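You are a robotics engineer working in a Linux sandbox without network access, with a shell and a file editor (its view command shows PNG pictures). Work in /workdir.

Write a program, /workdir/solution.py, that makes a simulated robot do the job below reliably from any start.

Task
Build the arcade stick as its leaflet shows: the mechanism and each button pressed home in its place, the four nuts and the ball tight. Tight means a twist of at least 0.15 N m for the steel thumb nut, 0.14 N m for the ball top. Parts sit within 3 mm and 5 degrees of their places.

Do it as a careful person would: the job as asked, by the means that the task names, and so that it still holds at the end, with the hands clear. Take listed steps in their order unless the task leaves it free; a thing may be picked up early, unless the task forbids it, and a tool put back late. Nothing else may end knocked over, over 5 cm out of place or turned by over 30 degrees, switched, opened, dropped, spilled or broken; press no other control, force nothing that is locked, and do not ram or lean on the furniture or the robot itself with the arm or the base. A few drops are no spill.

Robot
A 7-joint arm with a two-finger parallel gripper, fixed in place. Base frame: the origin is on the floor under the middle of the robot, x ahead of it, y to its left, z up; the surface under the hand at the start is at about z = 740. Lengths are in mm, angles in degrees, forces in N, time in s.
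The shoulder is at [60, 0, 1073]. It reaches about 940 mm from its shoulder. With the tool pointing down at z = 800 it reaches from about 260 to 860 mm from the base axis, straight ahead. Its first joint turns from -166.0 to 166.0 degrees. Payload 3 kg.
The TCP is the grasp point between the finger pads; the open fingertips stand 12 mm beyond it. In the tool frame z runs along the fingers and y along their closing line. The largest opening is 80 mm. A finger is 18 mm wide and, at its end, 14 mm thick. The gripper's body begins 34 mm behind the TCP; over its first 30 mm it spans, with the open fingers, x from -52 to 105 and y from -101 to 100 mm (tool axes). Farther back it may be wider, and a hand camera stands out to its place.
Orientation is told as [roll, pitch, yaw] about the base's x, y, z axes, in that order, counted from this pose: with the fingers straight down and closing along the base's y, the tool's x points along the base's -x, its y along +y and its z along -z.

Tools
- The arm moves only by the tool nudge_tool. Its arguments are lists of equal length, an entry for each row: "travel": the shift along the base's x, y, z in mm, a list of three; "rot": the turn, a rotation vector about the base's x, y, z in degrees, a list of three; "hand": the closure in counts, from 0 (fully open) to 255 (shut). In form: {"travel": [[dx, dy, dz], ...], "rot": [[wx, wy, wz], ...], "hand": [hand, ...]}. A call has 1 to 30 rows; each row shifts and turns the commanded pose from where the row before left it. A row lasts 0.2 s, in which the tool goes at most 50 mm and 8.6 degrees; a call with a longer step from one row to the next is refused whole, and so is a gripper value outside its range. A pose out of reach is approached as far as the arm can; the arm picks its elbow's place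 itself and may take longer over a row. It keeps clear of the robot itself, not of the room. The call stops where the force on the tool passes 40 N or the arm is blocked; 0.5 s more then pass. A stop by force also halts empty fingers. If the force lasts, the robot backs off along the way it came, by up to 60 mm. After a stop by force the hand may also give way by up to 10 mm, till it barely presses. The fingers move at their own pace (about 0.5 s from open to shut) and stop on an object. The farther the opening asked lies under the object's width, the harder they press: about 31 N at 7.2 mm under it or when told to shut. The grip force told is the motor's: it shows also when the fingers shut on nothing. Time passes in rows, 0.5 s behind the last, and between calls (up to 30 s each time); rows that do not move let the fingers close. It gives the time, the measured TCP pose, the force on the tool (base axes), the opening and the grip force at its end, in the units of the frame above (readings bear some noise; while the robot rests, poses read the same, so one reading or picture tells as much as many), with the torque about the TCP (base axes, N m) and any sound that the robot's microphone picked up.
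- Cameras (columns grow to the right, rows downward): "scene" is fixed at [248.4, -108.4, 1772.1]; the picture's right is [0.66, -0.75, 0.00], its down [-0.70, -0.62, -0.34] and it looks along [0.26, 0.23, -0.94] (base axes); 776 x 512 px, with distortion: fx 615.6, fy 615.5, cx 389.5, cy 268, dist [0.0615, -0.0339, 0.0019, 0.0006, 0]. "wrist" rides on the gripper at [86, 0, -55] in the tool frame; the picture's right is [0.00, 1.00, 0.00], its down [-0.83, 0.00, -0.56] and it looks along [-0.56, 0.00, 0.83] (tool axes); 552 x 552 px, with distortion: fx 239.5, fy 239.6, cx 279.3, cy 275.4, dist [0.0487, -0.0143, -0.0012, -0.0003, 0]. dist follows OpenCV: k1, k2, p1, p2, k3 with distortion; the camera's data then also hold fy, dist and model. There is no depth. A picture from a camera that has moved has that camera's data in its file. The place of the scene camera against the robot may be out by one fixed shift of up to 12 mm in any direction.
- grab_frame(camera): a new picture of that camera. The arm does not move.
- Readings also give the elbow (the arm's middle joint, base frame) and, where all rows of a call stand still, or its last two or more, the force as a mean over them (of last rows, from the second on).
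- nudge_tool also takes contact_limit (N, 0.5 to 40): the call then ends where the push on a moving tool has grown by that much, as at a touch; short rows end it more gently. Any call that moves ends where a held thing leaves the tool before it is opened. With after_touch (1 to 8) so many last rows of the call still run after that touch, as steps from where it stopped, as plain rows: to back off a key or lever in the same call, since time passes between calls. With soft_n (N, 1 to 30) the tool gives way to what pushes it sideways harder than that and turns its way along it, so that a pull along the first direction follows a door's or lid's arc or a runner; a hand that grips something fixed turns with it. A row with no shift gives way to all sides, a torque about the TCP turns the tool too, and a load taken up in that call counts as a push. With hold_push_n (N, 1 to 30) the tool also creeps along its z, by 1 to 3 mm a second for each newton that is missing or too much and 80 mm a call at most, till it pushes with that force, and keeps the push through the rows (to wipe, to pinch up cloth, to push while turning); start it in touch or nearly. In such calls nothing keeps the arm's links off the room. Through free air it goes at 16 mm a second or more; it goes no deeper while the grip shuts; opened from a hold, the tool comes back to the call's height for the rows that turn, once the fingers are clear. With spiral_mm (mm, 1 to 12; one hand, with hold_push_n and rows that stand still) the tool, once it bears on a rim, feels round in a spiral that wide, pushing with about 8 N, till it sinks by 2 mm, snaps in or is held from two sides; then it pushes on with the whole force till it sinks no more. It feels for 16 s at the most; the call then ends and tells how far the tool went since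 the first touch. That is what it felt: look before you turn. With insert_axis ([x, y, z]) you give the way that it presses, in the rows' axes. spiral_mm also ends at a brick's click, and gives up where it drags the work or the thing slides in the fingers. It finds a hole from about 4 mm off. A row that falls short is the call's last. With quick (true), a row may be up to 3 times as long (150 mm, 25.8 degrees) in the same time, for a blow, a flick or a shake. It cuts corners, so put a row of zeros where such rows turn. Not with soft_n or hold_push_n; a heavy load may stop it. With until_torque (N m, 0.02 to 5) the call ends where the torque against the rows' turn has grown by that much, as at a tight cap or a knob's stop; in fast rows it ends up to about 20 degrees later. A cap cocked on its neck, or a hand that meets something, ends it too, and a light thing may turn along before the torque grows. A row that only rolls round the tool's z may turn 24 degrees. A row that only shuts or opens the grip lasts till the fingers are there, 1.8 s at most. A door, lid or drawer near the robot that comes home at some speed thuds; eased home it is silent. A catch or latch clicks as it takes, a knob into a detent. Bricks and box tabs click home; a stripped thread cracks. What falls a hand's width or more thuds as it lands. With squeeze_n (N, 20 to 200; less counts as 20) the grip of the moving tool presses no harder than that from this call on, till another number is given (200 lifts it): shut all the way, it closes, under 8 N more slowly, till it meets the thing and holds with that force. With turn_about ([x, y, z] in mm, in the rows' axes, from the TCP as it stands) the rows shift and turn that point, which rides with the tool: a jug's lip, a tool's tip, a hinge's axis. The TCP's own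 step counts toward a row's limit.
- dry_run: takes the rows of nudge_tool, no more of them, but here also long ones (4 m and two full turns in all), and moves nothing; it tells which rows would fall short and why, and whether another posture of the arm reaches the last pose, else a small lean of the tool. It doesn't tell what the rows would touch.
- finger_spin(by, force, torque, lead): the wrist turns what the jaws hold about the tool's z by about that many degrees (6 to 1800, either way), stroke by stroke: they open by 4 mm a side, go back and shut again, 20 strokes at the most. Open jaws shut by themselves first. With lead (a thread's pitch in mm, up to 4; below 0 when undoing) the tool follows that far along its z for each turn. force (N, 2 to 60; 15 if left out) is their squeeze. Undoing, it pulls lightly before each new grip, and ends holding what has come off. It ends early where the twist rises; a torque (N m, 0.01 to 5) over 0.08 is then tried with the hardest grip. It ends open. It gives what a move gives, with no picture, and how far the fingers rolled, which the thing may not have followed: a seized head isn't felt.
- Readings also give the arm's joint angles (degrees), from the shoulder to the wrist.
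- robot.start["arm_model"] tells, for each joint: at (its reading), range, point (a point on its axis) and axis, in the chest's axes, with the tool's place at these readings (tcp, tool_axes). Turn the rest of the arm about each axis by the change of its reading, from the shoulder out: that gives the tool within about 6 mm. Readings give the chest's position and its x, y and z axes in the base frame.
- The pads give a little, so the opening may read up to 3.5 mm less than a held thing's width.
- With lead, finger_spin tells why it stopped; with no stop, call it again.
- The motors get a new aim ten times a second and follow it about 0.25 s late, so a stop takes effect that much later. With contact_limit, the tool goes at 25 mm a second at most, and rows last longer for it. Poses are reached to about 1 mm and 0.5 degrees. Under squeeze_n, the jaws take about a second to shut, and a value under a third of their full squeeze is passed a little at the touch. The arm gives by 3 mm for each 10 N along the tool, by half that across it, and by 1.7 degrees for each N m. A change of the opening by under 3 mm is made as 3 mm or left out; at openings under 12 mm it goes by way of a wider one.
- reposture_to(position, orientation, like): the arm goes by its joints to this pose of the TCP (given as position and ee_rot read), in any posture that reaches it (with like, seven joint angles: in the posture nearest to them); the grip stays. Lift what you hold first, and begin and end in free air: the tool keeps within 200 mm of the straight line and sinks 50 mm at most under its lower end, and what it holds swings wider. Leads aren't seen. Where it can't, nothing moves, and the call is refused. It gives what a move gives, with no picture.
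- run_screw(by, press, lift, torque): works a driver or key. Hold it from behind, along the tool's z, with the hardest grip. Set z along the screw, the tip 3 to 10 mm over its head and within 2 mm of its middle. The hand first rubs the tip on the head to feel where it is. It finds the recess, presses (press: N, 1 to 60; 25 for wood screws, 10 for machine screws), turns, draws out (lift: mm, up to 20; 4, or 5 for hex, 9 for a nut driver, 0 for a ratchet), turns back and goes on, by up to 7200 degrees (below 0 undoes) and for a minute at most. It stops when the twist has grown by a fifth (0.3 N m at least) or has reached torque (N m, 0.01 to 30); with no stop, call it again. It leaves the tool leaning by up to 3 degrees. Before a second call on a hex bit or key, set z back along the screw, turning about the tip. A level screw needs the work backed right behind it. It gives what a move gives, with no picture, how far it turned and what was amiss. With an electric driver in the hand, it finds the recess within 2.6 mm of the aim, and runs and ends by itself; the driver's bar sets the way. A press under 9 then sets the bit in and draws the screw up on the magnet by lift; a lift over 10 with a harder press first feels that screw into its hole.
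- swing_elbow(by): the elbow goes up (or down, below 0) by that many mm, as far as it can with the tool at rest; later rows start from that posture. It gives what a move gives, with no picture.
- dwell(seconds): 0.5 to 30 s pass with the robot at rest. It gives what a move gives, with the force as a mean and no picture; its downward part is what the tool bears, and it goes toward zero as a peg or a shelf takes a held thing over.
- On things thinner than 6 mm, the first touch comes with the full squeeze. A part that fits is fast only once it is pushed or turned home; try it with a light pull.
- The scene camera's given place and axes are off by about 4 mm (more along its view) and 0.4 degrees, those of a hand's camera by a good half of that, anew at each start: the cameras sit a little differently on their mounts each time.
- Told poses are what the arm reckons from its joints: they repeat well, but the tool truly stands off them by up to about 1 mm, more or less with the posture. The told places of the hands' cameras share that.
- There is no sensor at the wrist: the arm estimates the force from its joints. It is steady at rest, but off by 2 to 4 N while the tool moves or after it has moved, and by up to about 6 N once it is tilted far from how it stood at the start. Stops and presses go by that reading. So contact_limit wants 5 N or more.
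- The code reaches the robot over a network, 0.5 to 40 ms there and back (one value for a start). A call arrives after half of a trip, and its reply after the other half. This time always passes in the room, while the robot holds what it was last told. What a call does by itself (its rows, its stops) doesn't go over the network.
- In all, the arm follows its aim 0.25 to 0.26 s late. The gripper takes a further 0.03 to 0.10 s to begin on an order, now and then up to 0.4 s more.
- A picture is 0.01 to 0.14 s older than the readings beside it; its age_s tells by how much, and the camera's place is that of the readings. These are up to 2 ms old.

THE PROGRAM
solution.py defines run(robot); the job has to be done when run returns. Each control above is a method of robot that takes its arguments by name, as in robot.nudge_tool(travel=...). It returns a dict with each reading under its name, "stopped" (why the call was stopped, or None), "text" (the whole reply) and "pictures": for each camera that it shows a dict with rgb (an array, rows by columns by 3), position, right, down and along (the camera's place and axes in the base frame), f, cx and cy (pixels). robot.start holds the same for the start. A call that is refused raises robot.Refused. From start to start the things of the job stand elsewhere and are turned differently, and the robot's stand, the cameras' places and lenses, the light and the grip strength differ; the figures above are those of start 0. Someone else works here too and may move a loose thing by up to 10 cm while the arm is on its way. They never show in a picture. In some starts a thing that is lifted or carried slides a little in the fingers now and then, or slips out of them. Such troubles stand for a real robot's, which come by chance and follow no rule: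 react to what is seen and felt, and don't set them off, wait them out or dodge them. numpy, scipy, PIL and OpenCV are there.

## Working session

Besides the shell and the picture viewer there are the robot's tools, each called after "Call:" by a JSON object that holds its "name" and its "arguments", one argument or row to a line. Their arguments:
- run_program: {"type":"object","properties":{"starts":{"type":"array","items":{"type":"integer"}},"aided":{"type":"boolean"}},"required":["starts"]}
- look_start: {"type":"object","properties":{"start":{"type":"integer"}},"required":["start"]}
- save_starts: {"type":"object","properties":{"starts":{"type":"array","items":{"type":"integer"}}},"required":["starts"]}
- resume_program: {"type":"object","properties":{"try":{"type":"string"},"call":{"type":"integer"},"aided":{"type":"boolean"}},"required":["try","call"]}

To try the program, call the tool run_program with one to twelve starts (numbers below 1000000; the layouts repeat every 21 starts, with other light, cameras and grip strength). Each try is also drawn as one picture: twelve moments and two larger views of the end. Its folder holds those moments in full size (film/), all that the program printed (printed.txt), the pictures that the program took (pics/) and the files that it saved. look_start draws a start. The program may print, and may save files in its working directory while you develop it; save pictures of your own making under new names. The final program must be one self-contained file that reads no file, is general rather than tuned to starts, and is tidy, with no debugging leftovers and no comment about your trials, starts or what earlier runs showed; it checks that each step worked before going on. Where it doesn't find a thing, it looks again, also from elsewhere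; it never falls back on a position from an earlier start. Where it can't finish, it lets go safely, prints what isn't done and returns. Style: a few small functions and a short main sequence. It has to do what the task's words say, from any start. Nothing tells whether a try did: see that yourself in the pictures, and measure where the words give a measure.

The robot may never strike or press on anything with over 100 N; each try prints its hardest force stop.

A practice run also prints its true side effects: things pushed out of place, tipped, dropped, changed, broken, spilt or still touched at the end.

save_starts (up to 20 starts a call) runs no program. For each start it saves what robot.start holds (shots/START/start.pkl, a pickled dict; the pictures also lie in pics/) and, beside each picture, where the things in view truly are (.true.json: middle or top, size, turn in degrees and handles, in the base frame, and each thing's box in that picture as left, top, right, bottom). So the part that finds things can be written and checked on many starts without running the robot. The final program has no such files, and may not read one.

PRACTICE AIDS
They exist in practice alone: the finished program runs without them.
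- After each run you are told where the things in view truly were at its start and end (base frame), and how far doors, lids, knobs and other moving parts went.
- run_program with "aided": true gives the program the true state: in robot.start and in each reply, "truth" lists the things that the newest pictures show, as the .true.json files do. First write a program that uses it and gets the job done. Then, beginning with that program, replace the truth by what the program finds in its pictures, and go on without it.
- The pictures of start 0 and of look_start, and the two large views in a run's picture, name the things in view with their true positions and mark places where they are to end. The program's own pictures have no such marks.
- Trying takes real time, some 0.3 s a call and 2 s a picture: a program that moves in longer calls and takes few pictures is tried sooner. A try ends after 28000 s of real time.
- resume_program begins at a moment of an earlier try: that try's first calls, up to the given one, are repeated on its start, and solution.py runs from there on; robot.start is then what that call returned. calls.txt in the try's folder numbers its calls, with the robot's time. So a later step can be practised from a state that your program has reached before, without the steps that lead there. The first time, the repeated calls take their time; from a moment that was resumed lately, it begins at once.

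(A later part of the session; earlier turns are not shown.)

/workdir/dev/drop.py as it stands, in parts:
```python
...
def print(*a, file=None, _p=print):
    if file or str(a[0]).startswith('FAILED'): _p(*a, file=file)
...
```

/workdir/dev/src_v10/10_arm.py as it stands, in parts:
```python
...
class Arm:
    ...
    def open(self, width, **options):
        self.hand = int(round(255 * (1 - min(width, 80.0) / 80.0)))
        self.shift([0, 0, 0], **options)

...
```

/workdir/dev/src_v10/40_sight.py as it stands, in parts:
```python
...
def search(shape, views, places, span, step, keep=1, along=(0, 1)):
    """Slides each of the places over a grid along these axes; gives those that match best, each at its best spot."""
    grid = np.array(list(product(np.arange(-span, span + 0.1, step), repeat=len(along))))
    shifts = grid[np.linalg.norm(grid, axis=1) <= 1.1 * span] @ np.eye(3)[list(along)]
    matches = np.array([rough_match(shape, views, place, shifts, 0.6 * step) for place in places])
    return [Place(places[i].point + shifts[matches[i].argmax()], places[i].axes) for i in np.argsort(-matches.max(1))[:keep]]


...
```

```bash
cd /workdir; cat runs/051_start*/log.txt | grep -a 'stroke [ph]' > /tmp/strokes.txt; wc -l /tmp/strokes.txt; python3 - <<'E'
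import re,collections
c=collections.defaultdict(lambda:[0,0,0])
for l in open('/tmp/strokes.txt'):
    m=re.search(r'stroke (\w+) (\d+) (-?1) .*\[([a-zA-Z]*)\] (\w+) \d+',l)
    if not m: print('?',l); continue
    V,n,s,snd,clip=m.groups()
    for k in ((V,s),(n,s),('all',s)):
        c[k][0]+=1; c[k][1]+='P' in snd; c[k][2]+= clip=='pop'
for k in sorted(c): print(k,c[k])
E
grep -a P /tmp/strokes.txt | cut -c1-200
```

```text
126 /tmp/strokes.txt
('12', '-1') [18, 0, 0]
('12', '1') [45, 11, 6]
('28', '-1') [18, 0, 0]
('28', '1') [45, 7, 2]
('all', '-1') [36, 0, 0]
('all', '1') [90, 18, 8]
('h10', '-1') [14, 0, 0]
('h10', '1') [17, 5, 1]
('h20', '-1') [8, 0, 0]
('h20', '1') [32, 5, 2]
('plain', '-1') [6, 0, 0]
('plain', '1') [20, 3, 2]
('pre', '-1') [8, 0, 0]
('pre', '1') [21, 5, 3]
X stroke h20 12 1 280 T 0.10 [-1.  1. 19.] [-0.2 -0.1] [-0.3 -0.2 -2.3  0.9  0.1]  [btgPruSo] snap 421
X stroke h20 28 1 113 T -0.18 [-0.  0.  0.] [0.1 0.4] [  0.9  -0.3 -18.5   0.5  -0.2] stopped in row 13: the held thing left t [btgPruo] pop 502
X stroke h20 28 1 280 T 0.00 [-0.  2. 21.] [0.3 0.1] [-0.1  0.9 -6.9  0.6  0.1]  [btgPruSo] snap 435
X stroke h20 12 1 280 T 0.04 [-2.  3. 21.] [ 0.5 -0.3] [-0.7  0.1 -6.4 -0.   0.9]  [btPgruSo] snap 453
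X stroke h10 28 1 279 T 0.47 [-3.  3. 11.] [-0.4 -0.2] [ -2.2   1.4 -19.7   2.1  -2. ]  [btgPruSo] snap 529
X stroke plain 12 1 280 T 0.00 [ 1. -1.  2.] [-0.5 -0.4] [ 0.4 -0.4  0.3  0.   0.3]  [btgPro] pop 471
X stroke pre 28 1 280 T -0.10 [ 4. -0.  4.] [0.3 0.1] [ 0.5  0.1 -1.1  0.  -0.1]  [btPgdruo] pop 454
X stroke h10 28 1 280 T 0.00 [-1.  1.  7.] [-0.4 -0.1] [-0.2 -0.5 -0.9  0.5 -0.4]  [btPgruSo] snap 580
X stroke plain 12 1 280 T 0.35 [-1.  1.  4.] [-0.6 -0.5] [-0.3  0.2 -0.4  0.4  0.3]  [btgPrSo] snap 553
X stroke plain 12 1 281 T 0.03 [-1. -1.  4.] [-0.6 -0.4] [ 0.7  0.5  0.2 -0.1  0.2]  [btgPro] pop 668
X stroke h20 12 1 145 T -0.27 [1. 1. 2.] [ 0.6 -0.1] [ -0.6   0.2 -19.7  -0.7   0.5] stopped in row 8: the held thing left th [btgPruo] pop 599
X stroke h10 28 1 280 T 0.09 [-2. -2. 11.] [0.2 0.1] [ 0.3 -0.7 -1.4  0.3 -0.8]  [btgPruSo] snap 465
X stroke pre 12 1 280 T 0.30 [-0.  3.  3.] [0.2 0.1] [-0.1  0.1 -2.2  0.3 -0.1]  [btgdPruSo] snap 555
X stroke pre 12 1 280 T 0.48 [-0.  0.  1.] [-0.3 -0.8] [-0.4 -0.8 -3.8  0.3  0.3]  [btgdPruo] pop 698
X stroke h10 12 1 280 T 0.39 [ 0. -1.  4.] [0. 0.] [  0.1  -0.2 -18.4   0.6  -1.5]  [btgPruo] pop 560
X stroke pre 12 1 280 T -0.14 [-2. -3.  5.] [0.4 0.1] [-1.  -0.6 -0.9  0.  -0.1]  [btgdPruSo] snap 438
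X stroke h10 28 1 279 T 0.46 [0. 1. 9.] [-0.6 -0.1] [ -2.4  -1.  -19.2   0.1  -0.7]  [btgPruSo] snap 508
X stroke pre 12 1 279 T 0.33 [0. 1. 1.] [-0.8  0.1] [-0.4  0.2 -3.3  0.3  0.3]  [btgdPruo] pop 801
```

```bash
cd /workdir; cat dev/src/80_job.py; ls dev/src; cat dev/build.sh; cat dev/final.py
```

```text
def over_seat(bench, step):
    """Brings the held part over its seat, true to how it sits in the fingers; gives the tool's pose at the seat."""
    held, arm, blocks, options = bench.held, bench.arm, bench.obstacles(), []
    for angle in range(0, 360, 180 if held.part.yaws else 15) if held.part is not PANEL else [0]:
        seat = step.seat @ Place([0, 0, 0], turn(angle * UP))
        pose = arm.unwound(tool_pose(seat @ held.place.inverse()))
        room = min(15, gaps(tool_place(pose).at(HAND), blocks).min())
        if bench.reaches(pose):
            options.append((0.05 * abs(pose[5] - arm.easy_yaw(pose)) + 12 * bench.mishaps_near(pose) - room, seat, pose))
    if not options:
        raise OutOfReach(f"the seat of the {held.part.name} is out of reach")
    _, seat, pose = min(options, key=lambda option: option[0])
    above = raised(pose_for(held, seat, pose), step.lead)
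    if held.part is NUT and above[1] > 0 > arm.pose[1]:     # it would fall through the open holes, so it goes round them
        bench.travel(np.r_[above[0], -110, above[2:]])
    bench.travel(above)
    if has_slid(bench) and held.part.waist:
        raise Failed(f"the {held.part.name} has slid in the fingers")
    pose = pose_for(bench.held, seat, arm.pose)
    arm.settle(raised(pose, step.lead), 0.3)
    return pose


def push(arm, force, **options):
    arm.rows(np.zeros((8, 3)), np.zeros((8, 3)), hold_push_n=force, **options)
    log('   push', arm.pose[:3], arm.reply['contact_force'], extra(arm))


def feel_in(bench, step, pose):
    """Lowers the held part into its seat, feeling round for the way in if it lands on something; True once it is in."""
    for spiral in (2, 4, None):
        height = lower(bench, pose, 3.5 - step.short)
        log('   lowered', round(height, 1), bench.arm.pose[:2] - pose[:2], bench.arm.reply['contact_force'], bench.arm.reply['stopped'] is not None)
        if height < step.short:
            return True
        if spiral:
            push(bench.arm, 9, spiral_mm=spiral)
    return False


def dab_on(bench, step, pose):
    """Sets the ball on its thread; True once it is on. To rub it on the shaft's tip would lever the mechanism out of
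    its clips, so it is tried a little aside instead. Where the shaft holds it back, or the clips sound, it is on."""
    arm = bench.arm
    for offset in [np.zeros(3), *[1.1 * heading(side) for side in (0, 180, 90, 270)]]:
        arm.settle(raised(pose, 11) + np.r_[offset, 0, 0, 0], 0.3)
        for _ in range(2):
            height = lower(bench, pose, 0.7 - step.short, touch=30)
            log('   dabbed', round(height, 1), bench.arm.pose[:2] - pose[:2], bench.arm.reply['contact_force'], bench.arm.reply['stopped'] is not None)
            if height < step.short or arm.clip == "pop":
                return True
        if not arm.shift(7 * UP, step=0.7, contact_limit=9) or arm.clip == "pop":
            log('   caught', arm.pose[2] - pose[2], bench.arm.reply['contact_force'], arm.clip)
            lower(bench, pose, -height, touch=30)
            return True
    return False


def put_in(bench, step):
    """Brings the held part into its seat and lets go."""
    pose = over_seat(bench, step)
    if not (dab_on if step.part is BALL else feel_in)(bench, step, pose):
        bench.shunned.append(pose)
        raise Failed(f"the {step.part.name} did not go into its seat")
    bench.placed = [Thing(step.part, Place((bench.arm.pose[2] - pose[2]) * UP) @ step.seat)]
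    release(bench)


def press_home(bench, step):
    """Presses on the part's top with the shut fingers, till it is heard and felt to be home."""
    arm, home = bench.arm, step.seat.at([0, 0, step.part.height + 12])
    arm.shut()
    yaw = arm.pose[5] if np.linalg.norm((arm.pose[:3] - home)[:2]) < 10 else arm.easy_yaw(home)
    bench.travel(bench.free_above(pose_at(home, yaw), 5))
    arm.clip = None
    arm.shift((home[2] - 3 - arm.pose[2]) * UP, step=2.0, contact_limit=6)
    for force in (22, 30):
        if arm.clip != "snap":
            push(arm, force, soft_n=2)
    height = arm.pose[2] - home[2]
    arm.shift(24 * UP, step=6.0)
    if abs(height) > (2.5 if arm.clip == "snap" else 0.9):
        raise Failed(f"the {step.part.name} did not go home")


def get_round(bench, step, rise):
    """Brings the open fingers round the part at its seat; gives the point at which they hold it once it is home."""
    arm, part = bench.arm, step.part
    point = np.r_[bench.placed[0].place.point[:2], step.seat.at(part.grip)[2]]
    yaw = arm.pose[5] if np.linalg.norm((arm.pose[:3] - point)[:2]) < 10 else arm.easy_yaw(point)
    poise(bench, pose_at(point + rise * UP, yaw), part.width + part.spare)
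    close_in(bench, pose_at(point + rise * UP, yaw))
    return point


def wring(arm, part, point):
    """Turns the part on till the pads slip on it; gives the twist that it bore. On a nut, a push adds to the pads' hold.
    The ball is taken softly, by way of a bare touch: a knock on it levers the mechanism out of its clips."""
    middle, push_down = arm.easy_yaw(point), 7 if part is NUT else 0
    arm.settle(pose_at(point + push_down / 2 * UP, np.clip(arm.pose[5], middle - 120, middle + 140)), 0.3)
    if part is BALL:
        arm.open(part.width + 0.3)
    if not -5 < arm.shut(200 if part is NUT else part.squeeze) - part.width < 2:
        raise Failed(f"the {part.name} is not on its thread")
    arm.shift(-push_down * UP, step=2.0)
    arm.rows(np.zeros((24, 3)), [-UP] * 24)
    borne = arm.reply["moment"][2]
    arm.shift(push_down * UP)
    arm.open(part.width + part.spare, squeeze_n=200)
    log('   wring', borne, arm.reply["moment"][2], '=', round(borne - arm.reply["moment"][2], 2), arm.pose[:3])
    return borne - arm.reply["moment"][2]


def run_down(bench, part, point):
    """Spins the part down its thread for a spell; True where the twist rose."""
    arm = bench.arm
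    arm.settle(pose_at(point + 3 * UP, arm.pose[5]), 0.3)
    stop = arm.note(bench.robot.finger_spin(by=1800, force=15, torque=0.15, lead=1.0))["stopped"]
    log('   spin', arm.pose[:3], extra(arm), arm.reply['finger_force'])
    arm.open(part.width + part.spare, squeeze_n=200)
    return "rose" in (stop or "")


def fasten_nut(bench, step):
    """Runs the nut down its stud and wrings it. The readings of so small a twist are rough, so their mean has to tell
    that the nut holds; more clearly, if no rise was felt."""
    arm, point = bench.arm, get_round(bench, step, 3)
    for spell in range(6):
        risen = run_down(bench, NUT, point)
        if (risen or spell) and np.mean([wring(arm, NUT, point) for _ in range(6)]) > (0.065 if risen else 0.12):
            return arm.shift(20 * UP, step=6.0)
    raise Failed("the thumb nut did not get tight")


def unscrew(bench, step):
    """Undoes the part and lifts it off its thread."""
    arm, part, point = bench.arm, step.part, get_round(bench, step, 1)
    for count in range(6):
        arm.open(part.width + part.spare)
        arm.move(pose_at(point + (1 + 0.72 * count) * UP, arm.easy_yaw(point) - 130))
        arm.shut()
        arm.rows([0.06 * UP] * 12, [22 * UP] * 12)
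    bench.held, bench.placed = Thing(part, tool_place(pose_at(part.grip, 0)).inverse()), []
    if not arm.shift(16 * UP, step=2.0, contact_limit=6):
        bench.placed = [release(bench)]


def fasten_ball(bench, step):
    """Runs the ball down and wrings it. If that levers the mechanism out of its clips, the ball has to come off again."""
    arm, point = bench.arm, get_round(bench, step, 3)
    for spell in range(8):
        if arm.clip == "pop":
            unscrew(bench, step)
            raise Failed("the mechanism came out of its clips")
        if (run_down(bench, BALL, point) or spell > 3) and wring(arm, BALL, point) > 0.19 and arm.clip != "pop":
            return arm.shift(38 * UP, step=6.0)
    raise Failed("the ball top did not get tight")


# lead: the height over its seat from which a part is lowered; short: how far over it the fingers may let go;
# mark: the shape and place of something on the case, by which to take aim first.
Step = namedtuple("Step", "part seat lead short fasten mark", defaults=[None, None])
MECHANISM_SEAT, PANEL_SEAT = Place([*STICK, FLOOR - 0.8], turn(90 * UP)), Place([0, 0, RIM])
STEPS = [Step(MECHANISM, MECHANISM_SEAT, 24, 3.2, press_home),
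         Step(BOARD, Place([48, 0, 24.5]), 20, 2.2),
         Step(PANEL, PANEL_SEAT, 50, 2.2),
         *[Step(NUT, Place([x, y, TOP]), 18, 7.5, fasten_nut, (STUD, Place([x, y, TOP]))) for x, y in STUDS],
         *[Step(BUTTONS[colour], Place([x, y, TOP - 25]), 36, 15.5, press_home, None if i % 3 else (ARTWORK, PANEL_SEAT))
           for i, (colour, x, y) in enumerate(BUTTON_HOLES)],
         Step(SLEEVE, Place([*STICK, 55]), 58, 2.2, None, (ARTWORK, PANEL_SEAT)),
         Step(WASHER, Place([*STICK, TOP]), 46, 7.5),
         Step(BALL, Place([*STICK, 96.5]), 18, 5.3, fasten_ball, (SHAFT, Place([*STICK, TOP + 2])))]


def at_seat(bench, step, skew=0):
    """The part as it shows at its seat, or None."""
    part, seat = step.part, step.seat
    shape = sleeved_shaft(part.height, "jet") if part is SLEEVE else part.shape
    if PANEL not in bench.wanted:
        shape = shape.above(TOP - seat.point[2])
    views = bench.look_round(seat.at(part.middle), 70 + part.radius / 2 + part.height / 2, skew=skew)
    fits = [fit(shape, views, Place(rise * UP) @ seat, (2, 2, 3, 3, 3, 3)) for rise in np.arange(0, step.short + 6, 4)]
    place, match, _ = max(fits, key=lambda result: result[1] - 0.005 * (result[0].point - seat.point)[2])
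    log('  at seat', round(match, 2), place.point - seat.point, round(place.tilt, 1), round(wrap(place.yaw - seat.yaw), 1))
    least = {NUT: 0.75, SLEEVE: 0.63}.get(part, 0.55)     # the bare stud and shaft are much like these two
    return Thing(part, place) if match > least else None


def sits(thing, step, rise=3.0):
    """Whether the thing stands straight in its seat, or no more than so far over it. The case may have crept a little."""
    if thing is None:
        return False
    offset = thing.place.at(step.part.middle) - step.seat.at(step.part.middle)
    return np.linalg.norm(offset[:2]) < 7 and offset[2] < rise and thing.place.tilt < 5


def note_astray(bench, part, points):
    bench.astray += [(part, np.r_[point[:2], bench.ground(point)[0] + part.middle[2] + 8]) for point in points]


def free_hand(bench):
    """Backs off, and sets down what the hand still holds."""
    arm = bench.arm
    if not still_held(bench):
        if bench.held:
            way = stations(bench.taken_at[:3], arm.pose[:3], 50)
            note_astray(bench, bench.held.part, [(Place(point - arm.pose[:3]) @ tool_place(arm.pose) @ bench.held.place).point
                                                 for point in way[-4:]])
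        bench.held = None
        arm.open(arm.width + 6, squeeze_n=200)
    if not arm.shift(25 * UP, step=4.0, contact_limit=15) and bench.held:
        bench.placed = [release(bench)]
    if bench.held:
        set_down(bench)


def lost_over(bench, seat):
    """Whether the part has left the fingers so near to its seat that it may have fallen in."""
    if bench.held is None or still_held(bench):
        return False
    return np.linalg.norm(((tool_place(bench.arm.pose) @ bench.held.place).point - seat.point)[:2]) < 40


def recover(bench, step, attempt):
    """After a mishap: frees the hand, and finds out where the part has got to."""
    lost = lost_over(bench, step.seat)
    free_hand(bench)
    if bench.placed or lost:
        thing = at_seat(bench, step, skew=45)
        bench.placed = [thing] if sits(thing, step, step.short + 3 if step.fasten else 3) else []
        bench.loose += [thing] if thing and not bench.placed else []
        note_astray(bench, step.part, [] if bench.placed else [step.seat.point])
    if not bench.placed and (attempt % 2 == 0 or len(bench.loose) < len(bench.wanted)):
        take_stock(bench)


def build_in(bench, step):
    """Fetches a part, puts it in and fastens it; tries again till it is felt and seen to be home."""
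    for attempt in range(7):
        try:
            if attempt:
                recover(bench, step, attempt)
            if not bench.placed:
                if bench.arm.clip == "pop" and MECHANISM not in bench.wanted:
                    press_home(bench, STEPS[0])
                if step.mark:
                    follow_case(bench, *step.mark)
                fetch(bench, step.part)
                put_in(bench, step)
            if step.fasten:
                step.fasten(bench, step)
            if sits(at_seat(bench, step), step):
                bench.built, bench.placed, bench.astray = bench.built + [Thing(step.part, step.seat)], [], []
                return bench.wanted.remove(step.part)
            log('  NOT HOME')
        except (Failed, bench.robot.Refused) as trouble:
            log('  TROUBLE', trouble, bench.arm.pose, extra(bench.arm), bench.arm.width)
            print(f"Trouble with the {step.part.name}: {trouble}.")
            if isinstance(trouble, Missing):
                break
    raise Failed(f"the {step.part.name} could not be built in")


def run(robot):
    bench = Bench(robot)
    try:
        glimpse_kit(bench)
        measure_kit(bench)
        take_stock(bench)
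        for step in STEPS:
            build_in(bench, step)
    except (Failed, robot.Refused) as trouble:
        print(f"Stopped: {trouble}. Not done: {', '.join(part.name for part in bench.wanted)}.")
    else:
        print("The arcade stick is built.")
    with suppress(Failed, robot.Refused):
        free_hand(bench)
10_arm.py
20_room.py
30_shapes.py
35_parts.py
40_sight.py
50_bench.py
60_finding.py
70_handling.py
80_job.py
99_dev.py
#!/bin/bash
# usage: build.sh [test file]  (a test file overrides run)
cd /workdir; cat dev/src/*.py > solution.py; for f in "$@"; do cat $f >> solution.py; done; python3 -m py_compile solution.py
"""builds the tidy solution.py from dev/src and checks it"""
import glob, re, ast, builtins
HEAD = open('/workdir/dev/head.txt').read()
TITLES = {'10': 'The arm', '20': 'The room', '30': 'Shapes', '35': 'The parts', '40': 'Sight', '50': 'The bench',
          '60': 'Finding parts', '70': 'Handling parts', '80': 'The job'}
out = HEAD
for f in sorted(glob.glob('/workdir/dev/src/*.py')):
    key = f.split('/')[-1][:2]
    if key == '99': continue
    text = ''.join(l for l in open(f) if not re.match(r'\s*(log\(|note_held\(|FOUND\.)', l)).strip('\n') + '\n'
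    title = f"# ---- {TITLES[key]} " + '-' * (100 - len(TITLES[key])) + '\n\n'
    if key == '10':
        i = text.index('UP = '); out += text[:i] + title + text[i:]
    else:
        out += '\n\n' + title + text
open('/workdir/solution.py', 'w').write(out)
tree = ast.parse(out)
print(len(out.split('\n')), 'lines; longest', max(map(len, out.split('\n'))))
for n, l in enumerate(out.split('\n'), 1):
    if len(l) > 132: print('long', n, len(l))
loads = {n.id for n in ast.walk(tree) if isinstance(n, ast.Name) and isinstance(n.ctx, ast.Load)}
attrs = {n.attr for n in ast.walk(tree) if isinstance(n, ast.Attribute) and isinstance(n.ctx, ast.Load)}
defined = {n.id for n in ast.walk(tree) if isinstance(n, ast.Name) and isinstance(n.ctx, ast.Store)} | {n.arg for n in ast.walk(tree) if isinstance(n, ast.arg)}
for n in ast.walk(tree):
    if isinstance(n, (ast.FunctionDef, ast.ClassDef)):
        defined.add(n.name)
        if n.name not in loads | attrs and not n.name.startswith('__') and n.name != 'run': print('unused def', n.name)
    if isinstance(n, ast.alias):
        defined.add(n.asname or n.name)
        if (n.asname or n.name) not in loads: print('unused import', n.name)
    if isinstance(n, ast.ExceptHandler) and n.name: defined.add(n.name)
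    if isinstance(n, ast.Attribute) and isinstance(n.ctx, ast.Store) and n.attr not in attrs: print('unused attr', n.attr)
    if isinstance(n, ast.FunctionDef):
        L = {m.id for m in ast.walk(n) if isinstance(m, ast.Name) and isinstance(m.ctx, ast.Load)}
        for m in ast.walk(n):
            if isinstance(m, ast.Name) and isinstance(m.ctx, ast.Store) and m.id not in L and m.id != '_': print('unused var', n.name, m.id)
            if isinstance(m, ast.arg) and m.arg not in L and m.arg != 'self': print('unused arg', n.name, m.arg)
for n in tree.body:
    if isinstance(n, ast.Assign):
        for m in ast.walk(n):
            if isinstance(m, ast.Name) and isinstance(m.ctx, ast.Store) and m.id not in loads and m.id != '_': print('unused global', m.id)
print('undefined', loads - defined - set(dir(builtins)))
```

```bash
cd /workdir; cat dev/src/*arm*.py; grep -n "def close_in" -A28 dev/src/*.py; grep -n "def free_above" -A16 dev/src/*.py; grep -n "def travel" -A40 dev/src/*.py; grep -n "def reaches" -A12 dev/src/*.py
```

```text
import re
from collections import Counter, namedtuple
from contextlib import suppress
from dataclasses import dataclass
from itertools import islice, product

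import cv2
import numpy as np
from scipy.optimize import linear_sum_assignment
from scipy.spatial.transform import Rotation

UP = np.array([0.0, 0.0, 1.0])


class Failed(Exception):
    """A step could not be done."""


class OutOfReach(Failed):
    """The arm fell short of a pose."""


class Missing(Failed):
    """A part did not show, from wherever it was looked for."""


def turn(vector):
    return Rotation.from_rotvec(vector, degrees=True).as_matrix()


def heading(angle):
    return np.array([np.cos(np.radians(angle)), np.sin(np.radians(angle)), 0.0])


def bearing(vector):
    return np.degrees(np.arctan2(vector[1], vector[0]))


def wrap(angle):
    return (angle + 180.0) % 360.0 - 180.0


def pose_at(point, yaw, pitch=0.0, roll=0.0):
    """A tool pose [x, y, z, roll, pitch, yaw]. The camera trails the heading yaw; pitch > 0 raises it."""
    return np.array([*point, roll, pitch, yaw], float)


def tool_axes(pose):
    return Rotation.from_euler("yxz", pose[[4, 3, 5]], degrees=True).as_matrix() * [-1.0, 1.0, -1.0]


def raised(pose, height):
    return pose + [0, 0, height, 0, 0, 0]


class Place:
    """A frame: its origin and its axes, as columns. A part's origin is the middle of its foot."""

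    def __init__(self, point, axes=np.eye(3)):
        self.point, self.axes = np.array(point, float), axes

    def __matmul__(self, other):
        return Place(self.at(other.point), self.axes @ other.axes)

    def at(self, points):
        return self.point + np.asarray(points) @ self.axes.T

    def inverse(self):
        return Place(-self.point @ self.axes, self.axes.T)

    def moved(self, change, pivot):
        spin = turn(change[3:6])
        return Place(pivot + change[:3] + spin @ (self.point - pivot), spin @ self.axes)

    def tilted_to(self, tilt, pivot):
        """The frame turned about a level line through the pivot till it has this tilt."""
        hinge = heading(bearing(self.axes[:, 2]) + 90)
        return self.moved(np.r_[0, 0, 0, (tilt - self.tilt) * hinge], pivot)

    @property
    def tilt(self):
        return np.degrees(np.arccos(np.clip(self.axes[2, 2], -1, 1)))

    @property
    def yaw(self):
        return bearing(self.axes[:, 0])


def tool_place(pose):
    return Place(pose[:3], tool_axes(pose))


def tool_pose(place):
    pitch, roll, yaw = Rotation.from_matrix(place.axes * [-1.0, 1.0, -1.0]).as_euler("yxz", degrees=True)
    return pose_at(place.point, yaw, pitch, roll)


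class Kinematics:
    """Tells whether the arm reaches a pose (base frame) with room left in its joints."""

    def __init__(self, start):
        model, chest = start["arm_model"], np.array(start["chest position"])
        self.zero = np.array(model["at"])
        self.low, self.high = np.array(model["range"]).T
        self.low[3] = 33.0      # with the elbow any straighter, the arm is as good as stretched
        self.points, self.axes = np.array(model["point"]) + chest, np.array(model["axis"])
        self.tcp, self.tool = np.array(model["tcp"]) + chest, np.array(model["tool_axes"]).T

    def forward(self, joints):
        spin, shift, points, axes = np.eye(3), np.zeros(3), [], []
        steps = turn(self.axes * (joints - self.zero)[:, None])
        for point, axis, step in zip(self.points, self.axes, steps):
            points.append(spin @ point + shift)
            axes.append(spin @ axis)
            spin, shift = spin @ step, shift + spin @ (point - step @ point)
        return spin @ self.tcp + shift, spin @ self.tool, np.array(points), np.array(axes)

    def solve(self, pose):
        """Joint angles, their least distance from a limit, and the wrist's place."""
        side = bearing(pose[:2] - self.points[0, :2])
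        joints = np.array([side, 25.0, 0.0, 115.0, 0.0, 40.0, side - pose[5]])
        for share in (0, 0, 0, 0.2, 0.4, 0.6, 0.8, 1, 1, 1, 1, 1, 1, 1):
            tcp, tool, points, axes = self.forward(joints)
            wanted = tool_axes(pose * [1, 1, 1, share, share, 1])
            error = np.r_[pose[:3] - tcp, 300 * Rotation.from_matrix(wanted @ tool.T).as_rotvec()]
            jacobian = np.vstack([np.cross(axes, tcp - points).T, 300 * axes.T])
            step = np.degrees(jacobian.T @ np.linalg.solve(jacobian @ jacobian.T + 200 * np.eye(6), error))
            joints = joints + step * min(1.0, 30 / (np.abs(step).max() + 1e-9))
            joints[3] = max(joints[3], self.low[3] + (20 if share < 1 else 0))
        room = min((joints - self.low).min(), (self.high - joints).min())
        return joints, (room if np.linalg.norm(error) < 2 else -90.0), points[5]


class Arm:
    """The robot's controls, with all poses in a frame that lies on the table."""

    def __init__(self, robot):
        self.robot, self.kinematics = robot, Kinematics(robot.start)
        self.origin, self.angle = np.array([0.0, 0.0, 740.0]), 0.0
        self.hand, self.clip = 0, None      # the closure asked for, and the last sound of a clip: snap or pop
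        self.note(robot.start)

    def note(self, reply):
        self.reply = reply
        self.clip = [self.clip, *re.findall(r"snap|pop", "".join(re.findall(r"heard:.*", reply.get("text", ""))))][-1]
        self.pitch, self.roll, yaw = Rotation.from_euler("xyz", reply["ee_rot"], degrees=True).as_euler("yxz", True)
        rough = bearing(reply["position"]) - reply["joint angles"][6]
        self.base_yaw = rough + wrap(yaw - rough)
        return reply

    @property
    def frame(self):
        return turn(self.angle * UP)

    @property
    def table(self):
        return Place(self.origin, self.frame)

    @property
    def pose(self):
        point = (np.array(self.reply["position"]) - self.origin) @ self.frame
        return np.r_[point, self.roll, self.pitch, self.base_yaw - self.angle]

    @property
    def width(self):
        return self.reply["width"]

    def is_at(self, pose):
        return np.linalg.norm((self.pose - pose)[:3]) < 2.5 and np.abs(self.pose - pose)[3:].max() < 2

    def in_base(self, pose):
        return np.r_[self.origin + self.frame @ pose[:3], pose[3:5], pose[5] + self.angle]

    def easy_yaw(self, point):
        """The yaw that leaves the last joint in the middle of its range."""
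        return bearing(self.origin + self.frame @ point[:3]) - self.angle + 45.0

    def unwound(self, pose):
        middle = self.easy_yaw(pose)
        return np.r_[pose[:5], middle + wrap(pose[5] - middle)]

    def reach(self, pose):
        _, room, wrist = self.kinematics.solve(self.in_base(pose))
        return room, (wrist - self.origin) @ self.frame

    def rows(self, travel, rot, **options):
        """Runs rows; True where none of them was stopped."""
        travel, rot = np.array(travel) @ self.frame.T, np.array(rot) @ self.frame.T
        for i in range(0, len(travel), 30):
            part = slice(i, i + 30)
            self.note(self.robot.nudge_tool(travel=travel[part].tolist(), rot=rot[part].tolist(),
                                            hand=[self.hand] * len(travel[part]), **options))
            if self.reply["stopped"]:
                return False
        return True

    def move(self, *poses, step=45.0, **options):
        """Straight lines through the poses, easing into and out of each."""
        path = [self.pose]
        for goal in poses:
            start, change = path[-1], goal - path[-1]
            length = max(np.linalg.norm(change[:3]) / step, np.linalg.norm(change[3:]) / 8.0)
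            if np.abs(change).max() < 1 and goal is not poses[-1]:
                continue
            count = int(np.ceil(length)) + (2 if length > 1.5 and step > 10 else 0)
            weights = np.ones(max(count, 1))
            if count > np.ceil(length):
                weights[[0, -1]] = 0.35
            path += [start + change * share for share in np.cumsum(weights) / weights.sum()]
        axes = [tool_axes(pose) for pose in path]
        rot = [Rotation.from_matrix(b @ a.T).as_rotvec(degrees=True) for a, b in zip(axes, axes[1:])]
        return self.rows(np.diff(np.array(path)[:, :3], axis=0), rot, **options)

    def shift(self, vector, step=20.0, **options):
        count = max(1, int(np.ceil(np.linalg.norm(vector) / step)))
        return self.rows([np.array(vector) / count] * count, np.zeros((count, 3)), **options)

    def settle(self, pose, within=0.4):
        """Takes up the last fraction of a millimetre."""
        for _ in range(4):
            error = pose - self.pose
            if np.linalg.norm(error[:2]) < within and abs(error[2]) < 2 * within and np.abs(error[3:]).max() < 0.4:
                return
            self.move(self.pose + (0.8 if np.abs(error).max() < 1.5 else 1.0) * error)

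    def drift(self, pose):
        """How far the joints are from the usual posture at this upright pose, and how far the hand would stray on the way."""
        pose, joints = self.in_base(pose), np.array(self.reply["joint angles"])
        usual = self.kinematics.solve(pose)[0]
        tcp, tool, _, _ = self.kinematics.forward((usual + joints) / 2)
        return np.abs(usual - joints).max(), np.linalg.norm(tcp - pose[:3]) + 110 * np.hypot(*tool[:2, 2])

    def swivel(self, pose):
        """Turns the upright tool on the spot, and goes back to the usual posture as it does."""
        pose = self.in_base(pose)
        joints, room, _ = self.kinematics.solve(pose)
        if room > 0:
            with suppress(self.robot.Refused):
                self.note(self.robot.reposture_to(position=pose[:3].tolist(), orientation=[0.0, 0.0, wrap(pose[5])],
                                                  like=joints.tolist()))

    def open(self, width, **options):
        self.hand = int(round(255 * (1 - min(width, 80.0) / 80.0)))
        self.shift([0, 0, 0], **options)

    def shut(self, squeeze=200):
        self.open(0.0, squeeze_n=squeeze)
        return self.width
dev/src/70_handling.py:125:def close_in(bench, pose):
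dev/src/70_handling.py-126-    """Lowers the open fingers round a part."""
dev/src/70_handling.py-127-    arm = bench.arm
dev/src/70_handling.py-128-    pose = np.r_[pose[:5], arm.pose[5] + wrap(pose[5] - arm.pose[5])]
dev/src/70_handling.py-129-    if arm.move(pose, step=3.5, contact_limit=8):
dev/src/70_handling.py-130-        arm.settle(pose)
dev/src/70_handling.py-131-    if not arm.is_at(pose):
dev/src/70_handling.py-132-        bench.shunned.append(pose)
dev/src/70_handling.py-133-        raise Failed("the fingers did not get round the part")
dev/src/70_handling.py-134-
dev/src/70_handling.py-135-
dev/src/70_handling.py-136-def take(bench, thing, grip):
dev/src/70_handling.py-137-    """Grips the thing, if it is still there, and lifts it a little."""
dev/src/70_handling.py-138-    arm, part = bench.arm, thing.part
dev/src/70_handling.py-139-    poise(bench, grip.pose, grip.opening)
dev/src/70_handling.py-140-    views = showing(bench, [bench.look()], thing.place.at(part.middle) - 0.25 * part.height * UP)
dev/src/70_handling.py-141-    match = fit(part.shape, views, thing.place, (2, 2, 0, 0, 0, 2))[1]
dev/src/70_handling.py-142-    log('   poised', round(match, 2), len(views))
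dev/src/70_handling.py-143-    if views and match < 0.3:
dev/src/70_handling.py-144-        bench.shunned.append(grip.pose)
dev/src/70_handling.py-145-        raise Failed(f"the {part.name} is no longer there")
dev/src/70_handling.py-146-    close_in(bench, grip.pose)
dev/src/70_handling.py-147-    to_tool, width = tool_place(arm.pose + [0, 0, 0, grip.skew, 0, 0]).inverse(), arm.shut(part.squeeze)
dev/src/70_handling.py-148-    if not (-5 < width - part.width < 2 if grip.square else width > 0.45 * part.width):
dev/src/70_handling.py-149-        bench.shunned.append(grip.pose)
dev/src/70_handling.py-150-        raise Failed(f"the fingers missed the {part.name}")
dev/src/70_handling.py-151-    bench.held = Thing(part, Place([0, -to_tool.at(grip_point(thing))[1] * grip.square, 0]) @ to_tool @ thing.place)
dev/src/70_handling.py-152-    bench.loose, bench.taken_at = [other for other in bench.loose if other is not thing], arm.pose
dev/src/70_handling.py-153-    if not arm.shift(16 * UP, step=4.0, contact_limit=15):
dev/src/50_bench.py:52:    def free_above(self, pose, room):
dev/src/50_bench.py-53-        """The lowest pose over this one that leaves the hand and its load so much room."""
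dev/src/50_bench.py-54-        blocks = GROUND + self.obstacles()
dev/src/50_bench.py-55-        poses = (raised(pose, rise) for rise in range(0, 300, 5))
dev/src/50_bench.py-56-        return next((p for p in poses if self.clearance(p, self.arm.width, blocks, self.held) > room), raised(pose, 300))
dev/src/50_bench.py-57-
dev/src/50_bench.py-58-    def crossing(self, *poses):
dev/src/50_bench.py-59-        """The poses, raised to the least height at which the hand gets along them."""
dev/src/50_bench.py-60-        blocks = GROUND + self.obstacles() + [STRAYS] * int(np.linalg.norm((poses[-1] - poses[0])[:2]) > 40)
dev/src/50_bench.py-61-        way = np.vstack([np.linspace(a, b, int(max(np.linalg.norm((b - a)[:2]) / 15, np.abs(b - a)[3:].max() / 8)) + 2)
dev/src/50_bench.py-62-                         for a, b in zip(poses, poses[1:])])
dev/src/50_bench.py-63-        height = way[:, 2].max()
dev/src/50_bench.py-64-        for pose in way:
dev/src/50_bench.py-65-            while self.clearance(raised(pose, height - pose[2]), self.arm.width, blocks, self.held) < 10 and height < 500:
dev/src/50_bench.py-66-                height += 8
dev/src/50_bench.py-67-        return [raised(pose, height - pose[2]) for pose in poses]
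dev/src/50_bench.py-68-
dev/src/50_bench.py:89:    def travel(self, goal):
dev/src/50_bench.py-90-        """Up, across and down to the goal, no higher than the things in the way demand."""
dev/src/50_bench.py-91-        arm, goal = self.arm, self.arm.unwound(goal)
dev/src/50_bench.py-92-        if np.linalg.norm((goal - arm.pose)[:2]) > 40 or np.abs(goal - arm.pose)[3:].max() > 20:
dev/src/50_bench.py-93-            self.turn_towards(goal)
dev/src/50_bench.py-94-        self.go(*self.crossing(arm.pose, goal), goal)
dev/src/50_bench.py-95-        if not arm.is_at(goal):
dev/src/50_bench.py-96-            arm.settle(goal)
dev/src/50_bench.py-97-        if not arm.is_at(goal):
dev/src/50_bench.py-98-            self.shunned.append(goal)
dev/src/50_bench.py-99-            raise OutOfReach("a pose was out of reach")
dev/src/50_bench.py-100-
dev/src/50_bench.py-101-    def go(self, *poses):
dev/src/50_bench.py-102-        if np.abs(np.array(poses) - self.arm.pose).max() > 1 and not self.arm.move(*poses):
dev/src/50_bench.py-103-            self.shunned.append(poses[-1])
dev/src/50_bench.py-104-            raise Failed(f"a move was stopped: {self.arm.reply['stopped']}")
dev/src/50_bench.py-105-
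dev/src/50_bench.py-106-    def viewpoint(self, point, yaw, height):
dev/src/50_bench.py-107-        """A free pose above the point, drawn towards the robot where the arm is too short; None if there is none."""
dev/src/50_bench.py-108-        blocks, inward = GROUND + self.obstacles(), unit((self.arm.table.inverse().point - point) * [1, 1, 0])
dev/src/50_bench.py-109-        for pull in (0, 25, 50, 75, 100, 130):
dev/src/50_bench.py-110-            for rise in (0, 15, 30, 45, 60, 80):
dev/src/50_bench.py-111-                pose = pose_at(point + pull * inward + (height + rise) * UP, yaw)
dev/src/50_bench.py-112-                if self.clearance(pose, 80, blocks) > 12:
dev/src/50_bench.py-113-                    break
dev/src/50_bench.py-114-            if self.reaches(pose) and self.clearance(pose, 80, blocks) > 12:
dev/src/50_bench.py-115-                return pose
dev/src/50_bench.py-116-        return None
dev/src/50_bench.py-117-
dev/src/50_bench.py-118-    def look_from(self, poses):
dev/src/50_bench.py-119-        views = []
dev/src/50_bench.py-120-        for pose in poses:
dev/src/50_bench.py-121-            if pose is not None:
dev/src/50_bench.py-122-                with suppress(OutOfReach):
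dev/src/50_bench.py-123-                    self.travel(pose)
dev/src/50_bench.py-124-                views.append(self.look())
dev/src/50_bench.py-125-        return views
dev/src/50_bench.py-126-
dev/src/50_bench.py-127-    def look_round(self, point, height, without=None, turns=(0, 180), skew=0.0, back=0.0):
dev/src/50_bench.py-128-        """Pictures of a point from several sides, with as little as possible in the way. The hand may stand back."""
dev/src/50_bench.py-129-        blocks, options = self.obstacles(without), []
dev/src/50_bench.py:47:    def reaches(self, pose):
dev/src/50_bench.py-48-        room, wrist = self.arm.reach(self.arm.unwound(pose))
dev/src/50_bench.py-49-        aside = WALL - max(tool_place(pose).at(HAND)[:, 0].max() + 12, wrist[0] + 75)
dev/src/50_bench.py-50-        return room > 3 and aside > 0 and gaps(wrist[None], GROUND + self.obstacles())[0] > 75
dev/src/50_bench.py-51-
dev/src/50_bench.py-52-    def free_above(self, pose, room):
dev/src/50_bench.py-53-        """The lowest pose over this one that leaves the hand and its load so much room."""
dev/src/50_bench.py-54-        blocks = GROUND + self.obstacles()
dev/src/50_bench.py-55-        poses = (raised(pose, rise) for rise in range(0, 300, 5))
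dev/src/50_bench.py-56-        return next((p for p in poses if self.clearance(p, self.arm.width, blocks, self.held) > room), raised(pose, 300))
dev/src/50_bench.py-57-
dev/src/50_bench.py-58-    def crossing(self, *poses):
dev/src/50_bench.py-59-        """The poses, raised to the least height at which the hand gets along them."""
```

```bash
cd /workdir; sed -n 1,47p dev/src/50_bench.py; sed -n 69,88p dev/src/50_bench.py; grep -n "def poise" -A14 dev/src/70_handling.py; grep -n "def release" -A18 dev/src/70_handling.py; grep -n "def follow_case" -A22 dev/src/*.py | cut -d- -f3-; grep -n "^SLEEVE\|^BALL\|^WASHER\|^NUT" -A2 dev/src/35_parts.py; cat dev/ed.py; grep -a "Trouble\|Stopped" runs/050_start100/printed.txt
```

```text
Thing = namedtuple("Thing", "part place")


class Bench:
    """The arm at the kit, with what it knows of the parts: loose, in the hand, built in, and still wanted."""

    def __init__(self, robot):
        self.robot, self.arm, self.mount = robot, Arm(robot), np.zeros(6)
        self.loose, self.held, self.built, self.wanted = [], None, [], [step.part for step in STEPS]
        self.leaflet = block(-20, 254, 280, 100, 310, lean=0.45)     # all the room it may take, till it is measured
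        self.taken_at = None    # the pose at which the held part was gripped
        self.placed = []        # the part that was let go at its seat, till it is known to be home
        self.shunned = []       # the poses at which something went wrong
        self.astray = []        # pairs of a part and a point near which it may have fallen
        self.mistaken = []      # the things that a close look did not bear out, or that no grip fits

    def look(self, frame=Place([0, 0, 0])):
        picture, tool = self.robot.grab_frame(camera="wrist")["pictures"]["wrist"], tool_place(self.arm.pose)
        return View(picture, self.arm.table @ frame, self.mount, (frame.inverse() @ tool, self.arm.width))

    def structure(self):
        return FIXTURES + [self.leaflet] + [b for thing in self.built + self.placed for b in thing.part.blocks(thing.place)]

    def floors(self):
        return GROUND + [thing.part.blocks(thing.place)[0] for thing in self.built if thing.part is PANEL]

    def ground(self, points, margin=0.0):
        floors = np.array(self.floors())
        return np.where(beside(np.atleast_2d(points), floors) < margin, floors[:, 4:5], 0).max(0)

    def obstacles(self, without=None):
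        return self.structure() + [b for thing in self.loose if thing is not without for b in thing.part.blocks(thing.place)]

    def clearance(self, pose, width, blocks, load=None):
        """The room that the hand, its fingers and its load have at this pose, even if the load swings down."""
        tool = tool_place(pose)
        places = [tool @ load.place, (tool @ load.place).tilted_to(0, tool.point)] if load else []
        points = [tool.at(HAND), tool.at(finger_points(width)), *[place.at(load.part.body) for place in places]]
        return gaps(np.vstack(points), blocks).min()

    def mishaps_near(self, pose):
        return sum(np.linalg.norm((pose - other)[:2]) < 25 and np.abs(wrap(pose - other)[3:]).max() < 20
                   for other in self.shunned)

    def reaches(self, pose):
    def turn_towards(self, goal):
        """Takes the hand, upright, over the goal if it reaches there; swivels it to the goal's yaw and the usual posture."""
        arm, start = self.arm, self.arm.pose
        spot = next((pose[:3] for pose in (goal, start) if np.abs(pose[3:5]).max() < 5
                     or self.reaches(pose_at(pose[:3] + 60 * UP, arm.easy_yaw(pose)))), None)
        if spot is None:
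            return
        spot = np.minimum(spot, [WALL - 135, np.inf, np.inf])
        before, after = (pose_at(spot, arm.easy_yaw(spot) + np.clip(pose[5] - arm.easy_yaw(pose), -158, 158))
                         for pose in (start, goal))
        swivel = abs(after[5] - before[5]) > 50 or start[0] > WALL - 135
        above_start, before, after = self.crossing(start, before if swivel else after, after)
        self.go(above_start, before)
        angle, stray = arm.drift(after)
        if angle > 12:
            log('   stray', round(stray)) if stray > 10 else None
            if stray > 3:
                self.go(self.free_above(arm.pose, 10 + 1.5 * stray))
            arm.swivel(raised(after, arm.pose[2] - after[2]))

117:def poise(bench, pose, opening):
118-    """Opens the fingers and brings them over the pose."""
119-    bench.arm.open(opening, squeeze_n=200)
120-    above = bench.free_above(pose, 10)
121-    bench.travel(above)
122-    bench.arm.settle(bench.arm.unwound(above), 0.6)
123-
124-
125-def close_in(bench, pose):
126-    """Lowers the open fingers round a part."""
127-    arm = bench.arm
128-    pose = np.r_[pose[:5], arm.pose[5] + wrap(pose[5] - arm.pose[5])]
129-    if arm.move(pose, step=3.5, contact_limit=8):
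130-        arm.settle(pose)
131-    if not arm.is_at(pose):
206:def release(bench):
207-    """Opens the fingers and lifts them clear; gives the thing as it was left."""
208-    arm, (part, place) = bench.arm, bench.held
209-    thing, bench.held = Thing(part, tool_place(arm.pose) @ place), None
210-    arm.open(arm.width + 10, squeeze_n=200)
211-    arm.shift((thing.place.at(part.body)[:, 2].max() + 22 - arm.pose[2]) * UP, step=6.0)
212-    return thing
213-
214-
215-def next_grip(part, place):
216-    """The grip for which a part that is set down must leave room."""
217-    point = grip_point(Thing(part, place))
218-    if 25 <= place.tilt <= 155:
219-        return pose_at(point, bearing(place.axes[:, 2]) + 180, -24)
220-    return pose_at(point, place.yaw if part.yaws else 90)
221-
222-
223-def free_spot(bench, landing):
224-    """The landing pose, shifted and turned to where the mat has room for the held part."""
dev/src/50_bench.py:208:def follow_case(bench, shape, place):
    """Shifts the frame after the case, which creeps as it is worked on, by a look at something fixed to it."""
    radius = np.hypot(*shape.edges[:, :2].T).max()
    views = bench.look_round(place.at(UP * shape.edges[:, 2].mean()), 45 + 0.6 * radius)
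    seen, = search(shape, views, [Place(rise * UP) @ place for rise in (-1, 0, 1)], 8, 0.8)
    seen, match, _ = fit(shape, views, seen, (1.5, 1.5, 1, 0, 0, 0.7 * (radius > 50)))
    log('  follow', round(match, 2), seen.point - place.point, round(wrap(seen.yaw - place.yaw), 2))
    if match > 0.68:
        bench.lay_frame(seen @ place.inverse())
124:NUT = Part("thumb nut", "steel",
125-           lathe(*[(*corner, "steel") for corner in ((3, 0), (6, 0), (6, 3), (10, 3), (10, 11))], (3, 11, None), (3, 0, None),
126-                 shiny=True),
--
132:SLEEVE = Part("shaft sleeve", "black", lathe((0, 0, "black"), (6.5, 0, "black"), (6.5, 40, "black"), (0, 40, None)),
133-              (0, 0, 38), 13, waist=30, reversible=True, sure=0.78)
134:WASHER = Part("dust washer", "white", lathe((7, 0, "white"), (19, 0, None), (19, 2, "white"), (7, 2, None), (7, 0, None)),
135-              (0, 0, 9), 38, perch=23, rests=[np.eye(3)], reversible=True)
136:BALL = Part("ball top", "red", ball_shape(), (0, 0, 18.5), 35, waist=15.5, rests=[np.eye(3)], squeeze=20)
def sub(f, a, b):
    f='/workdir/dev/src/'+f; s=open(f).read(); assert s.count(a)==1, (f,a,s.count(a)); open(f,'w').write(s.replace(a,b))
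def between(f, a, b, new):
    f='/workdir/dev/src/'+f; s=open(f).read(); i=s.index(a); j=s.index(b,i+1) if b else len(s); open(f,'w').write(s[:i]+new+s[j:])
Trouble with the thumb nut: the thumb nut has slid in the fingers.
Trouble with the ball top: the mechanism came out of its clips.
Trouble with the ball top: the mechanism came out of its clips.
Trouble with the ball top: the mechanism came out of its clips.
Trouble with the ball top: the mechanism came out of its clips.
Trouble with the ball top: the mechanism came out of its clips.
Trouble with the ball top: the mechanism came out of its clips.
Trouble with the ball top: the mechanism came out of its clips.
Stopped: the ball top could not be built in. Not done: ball top.
```

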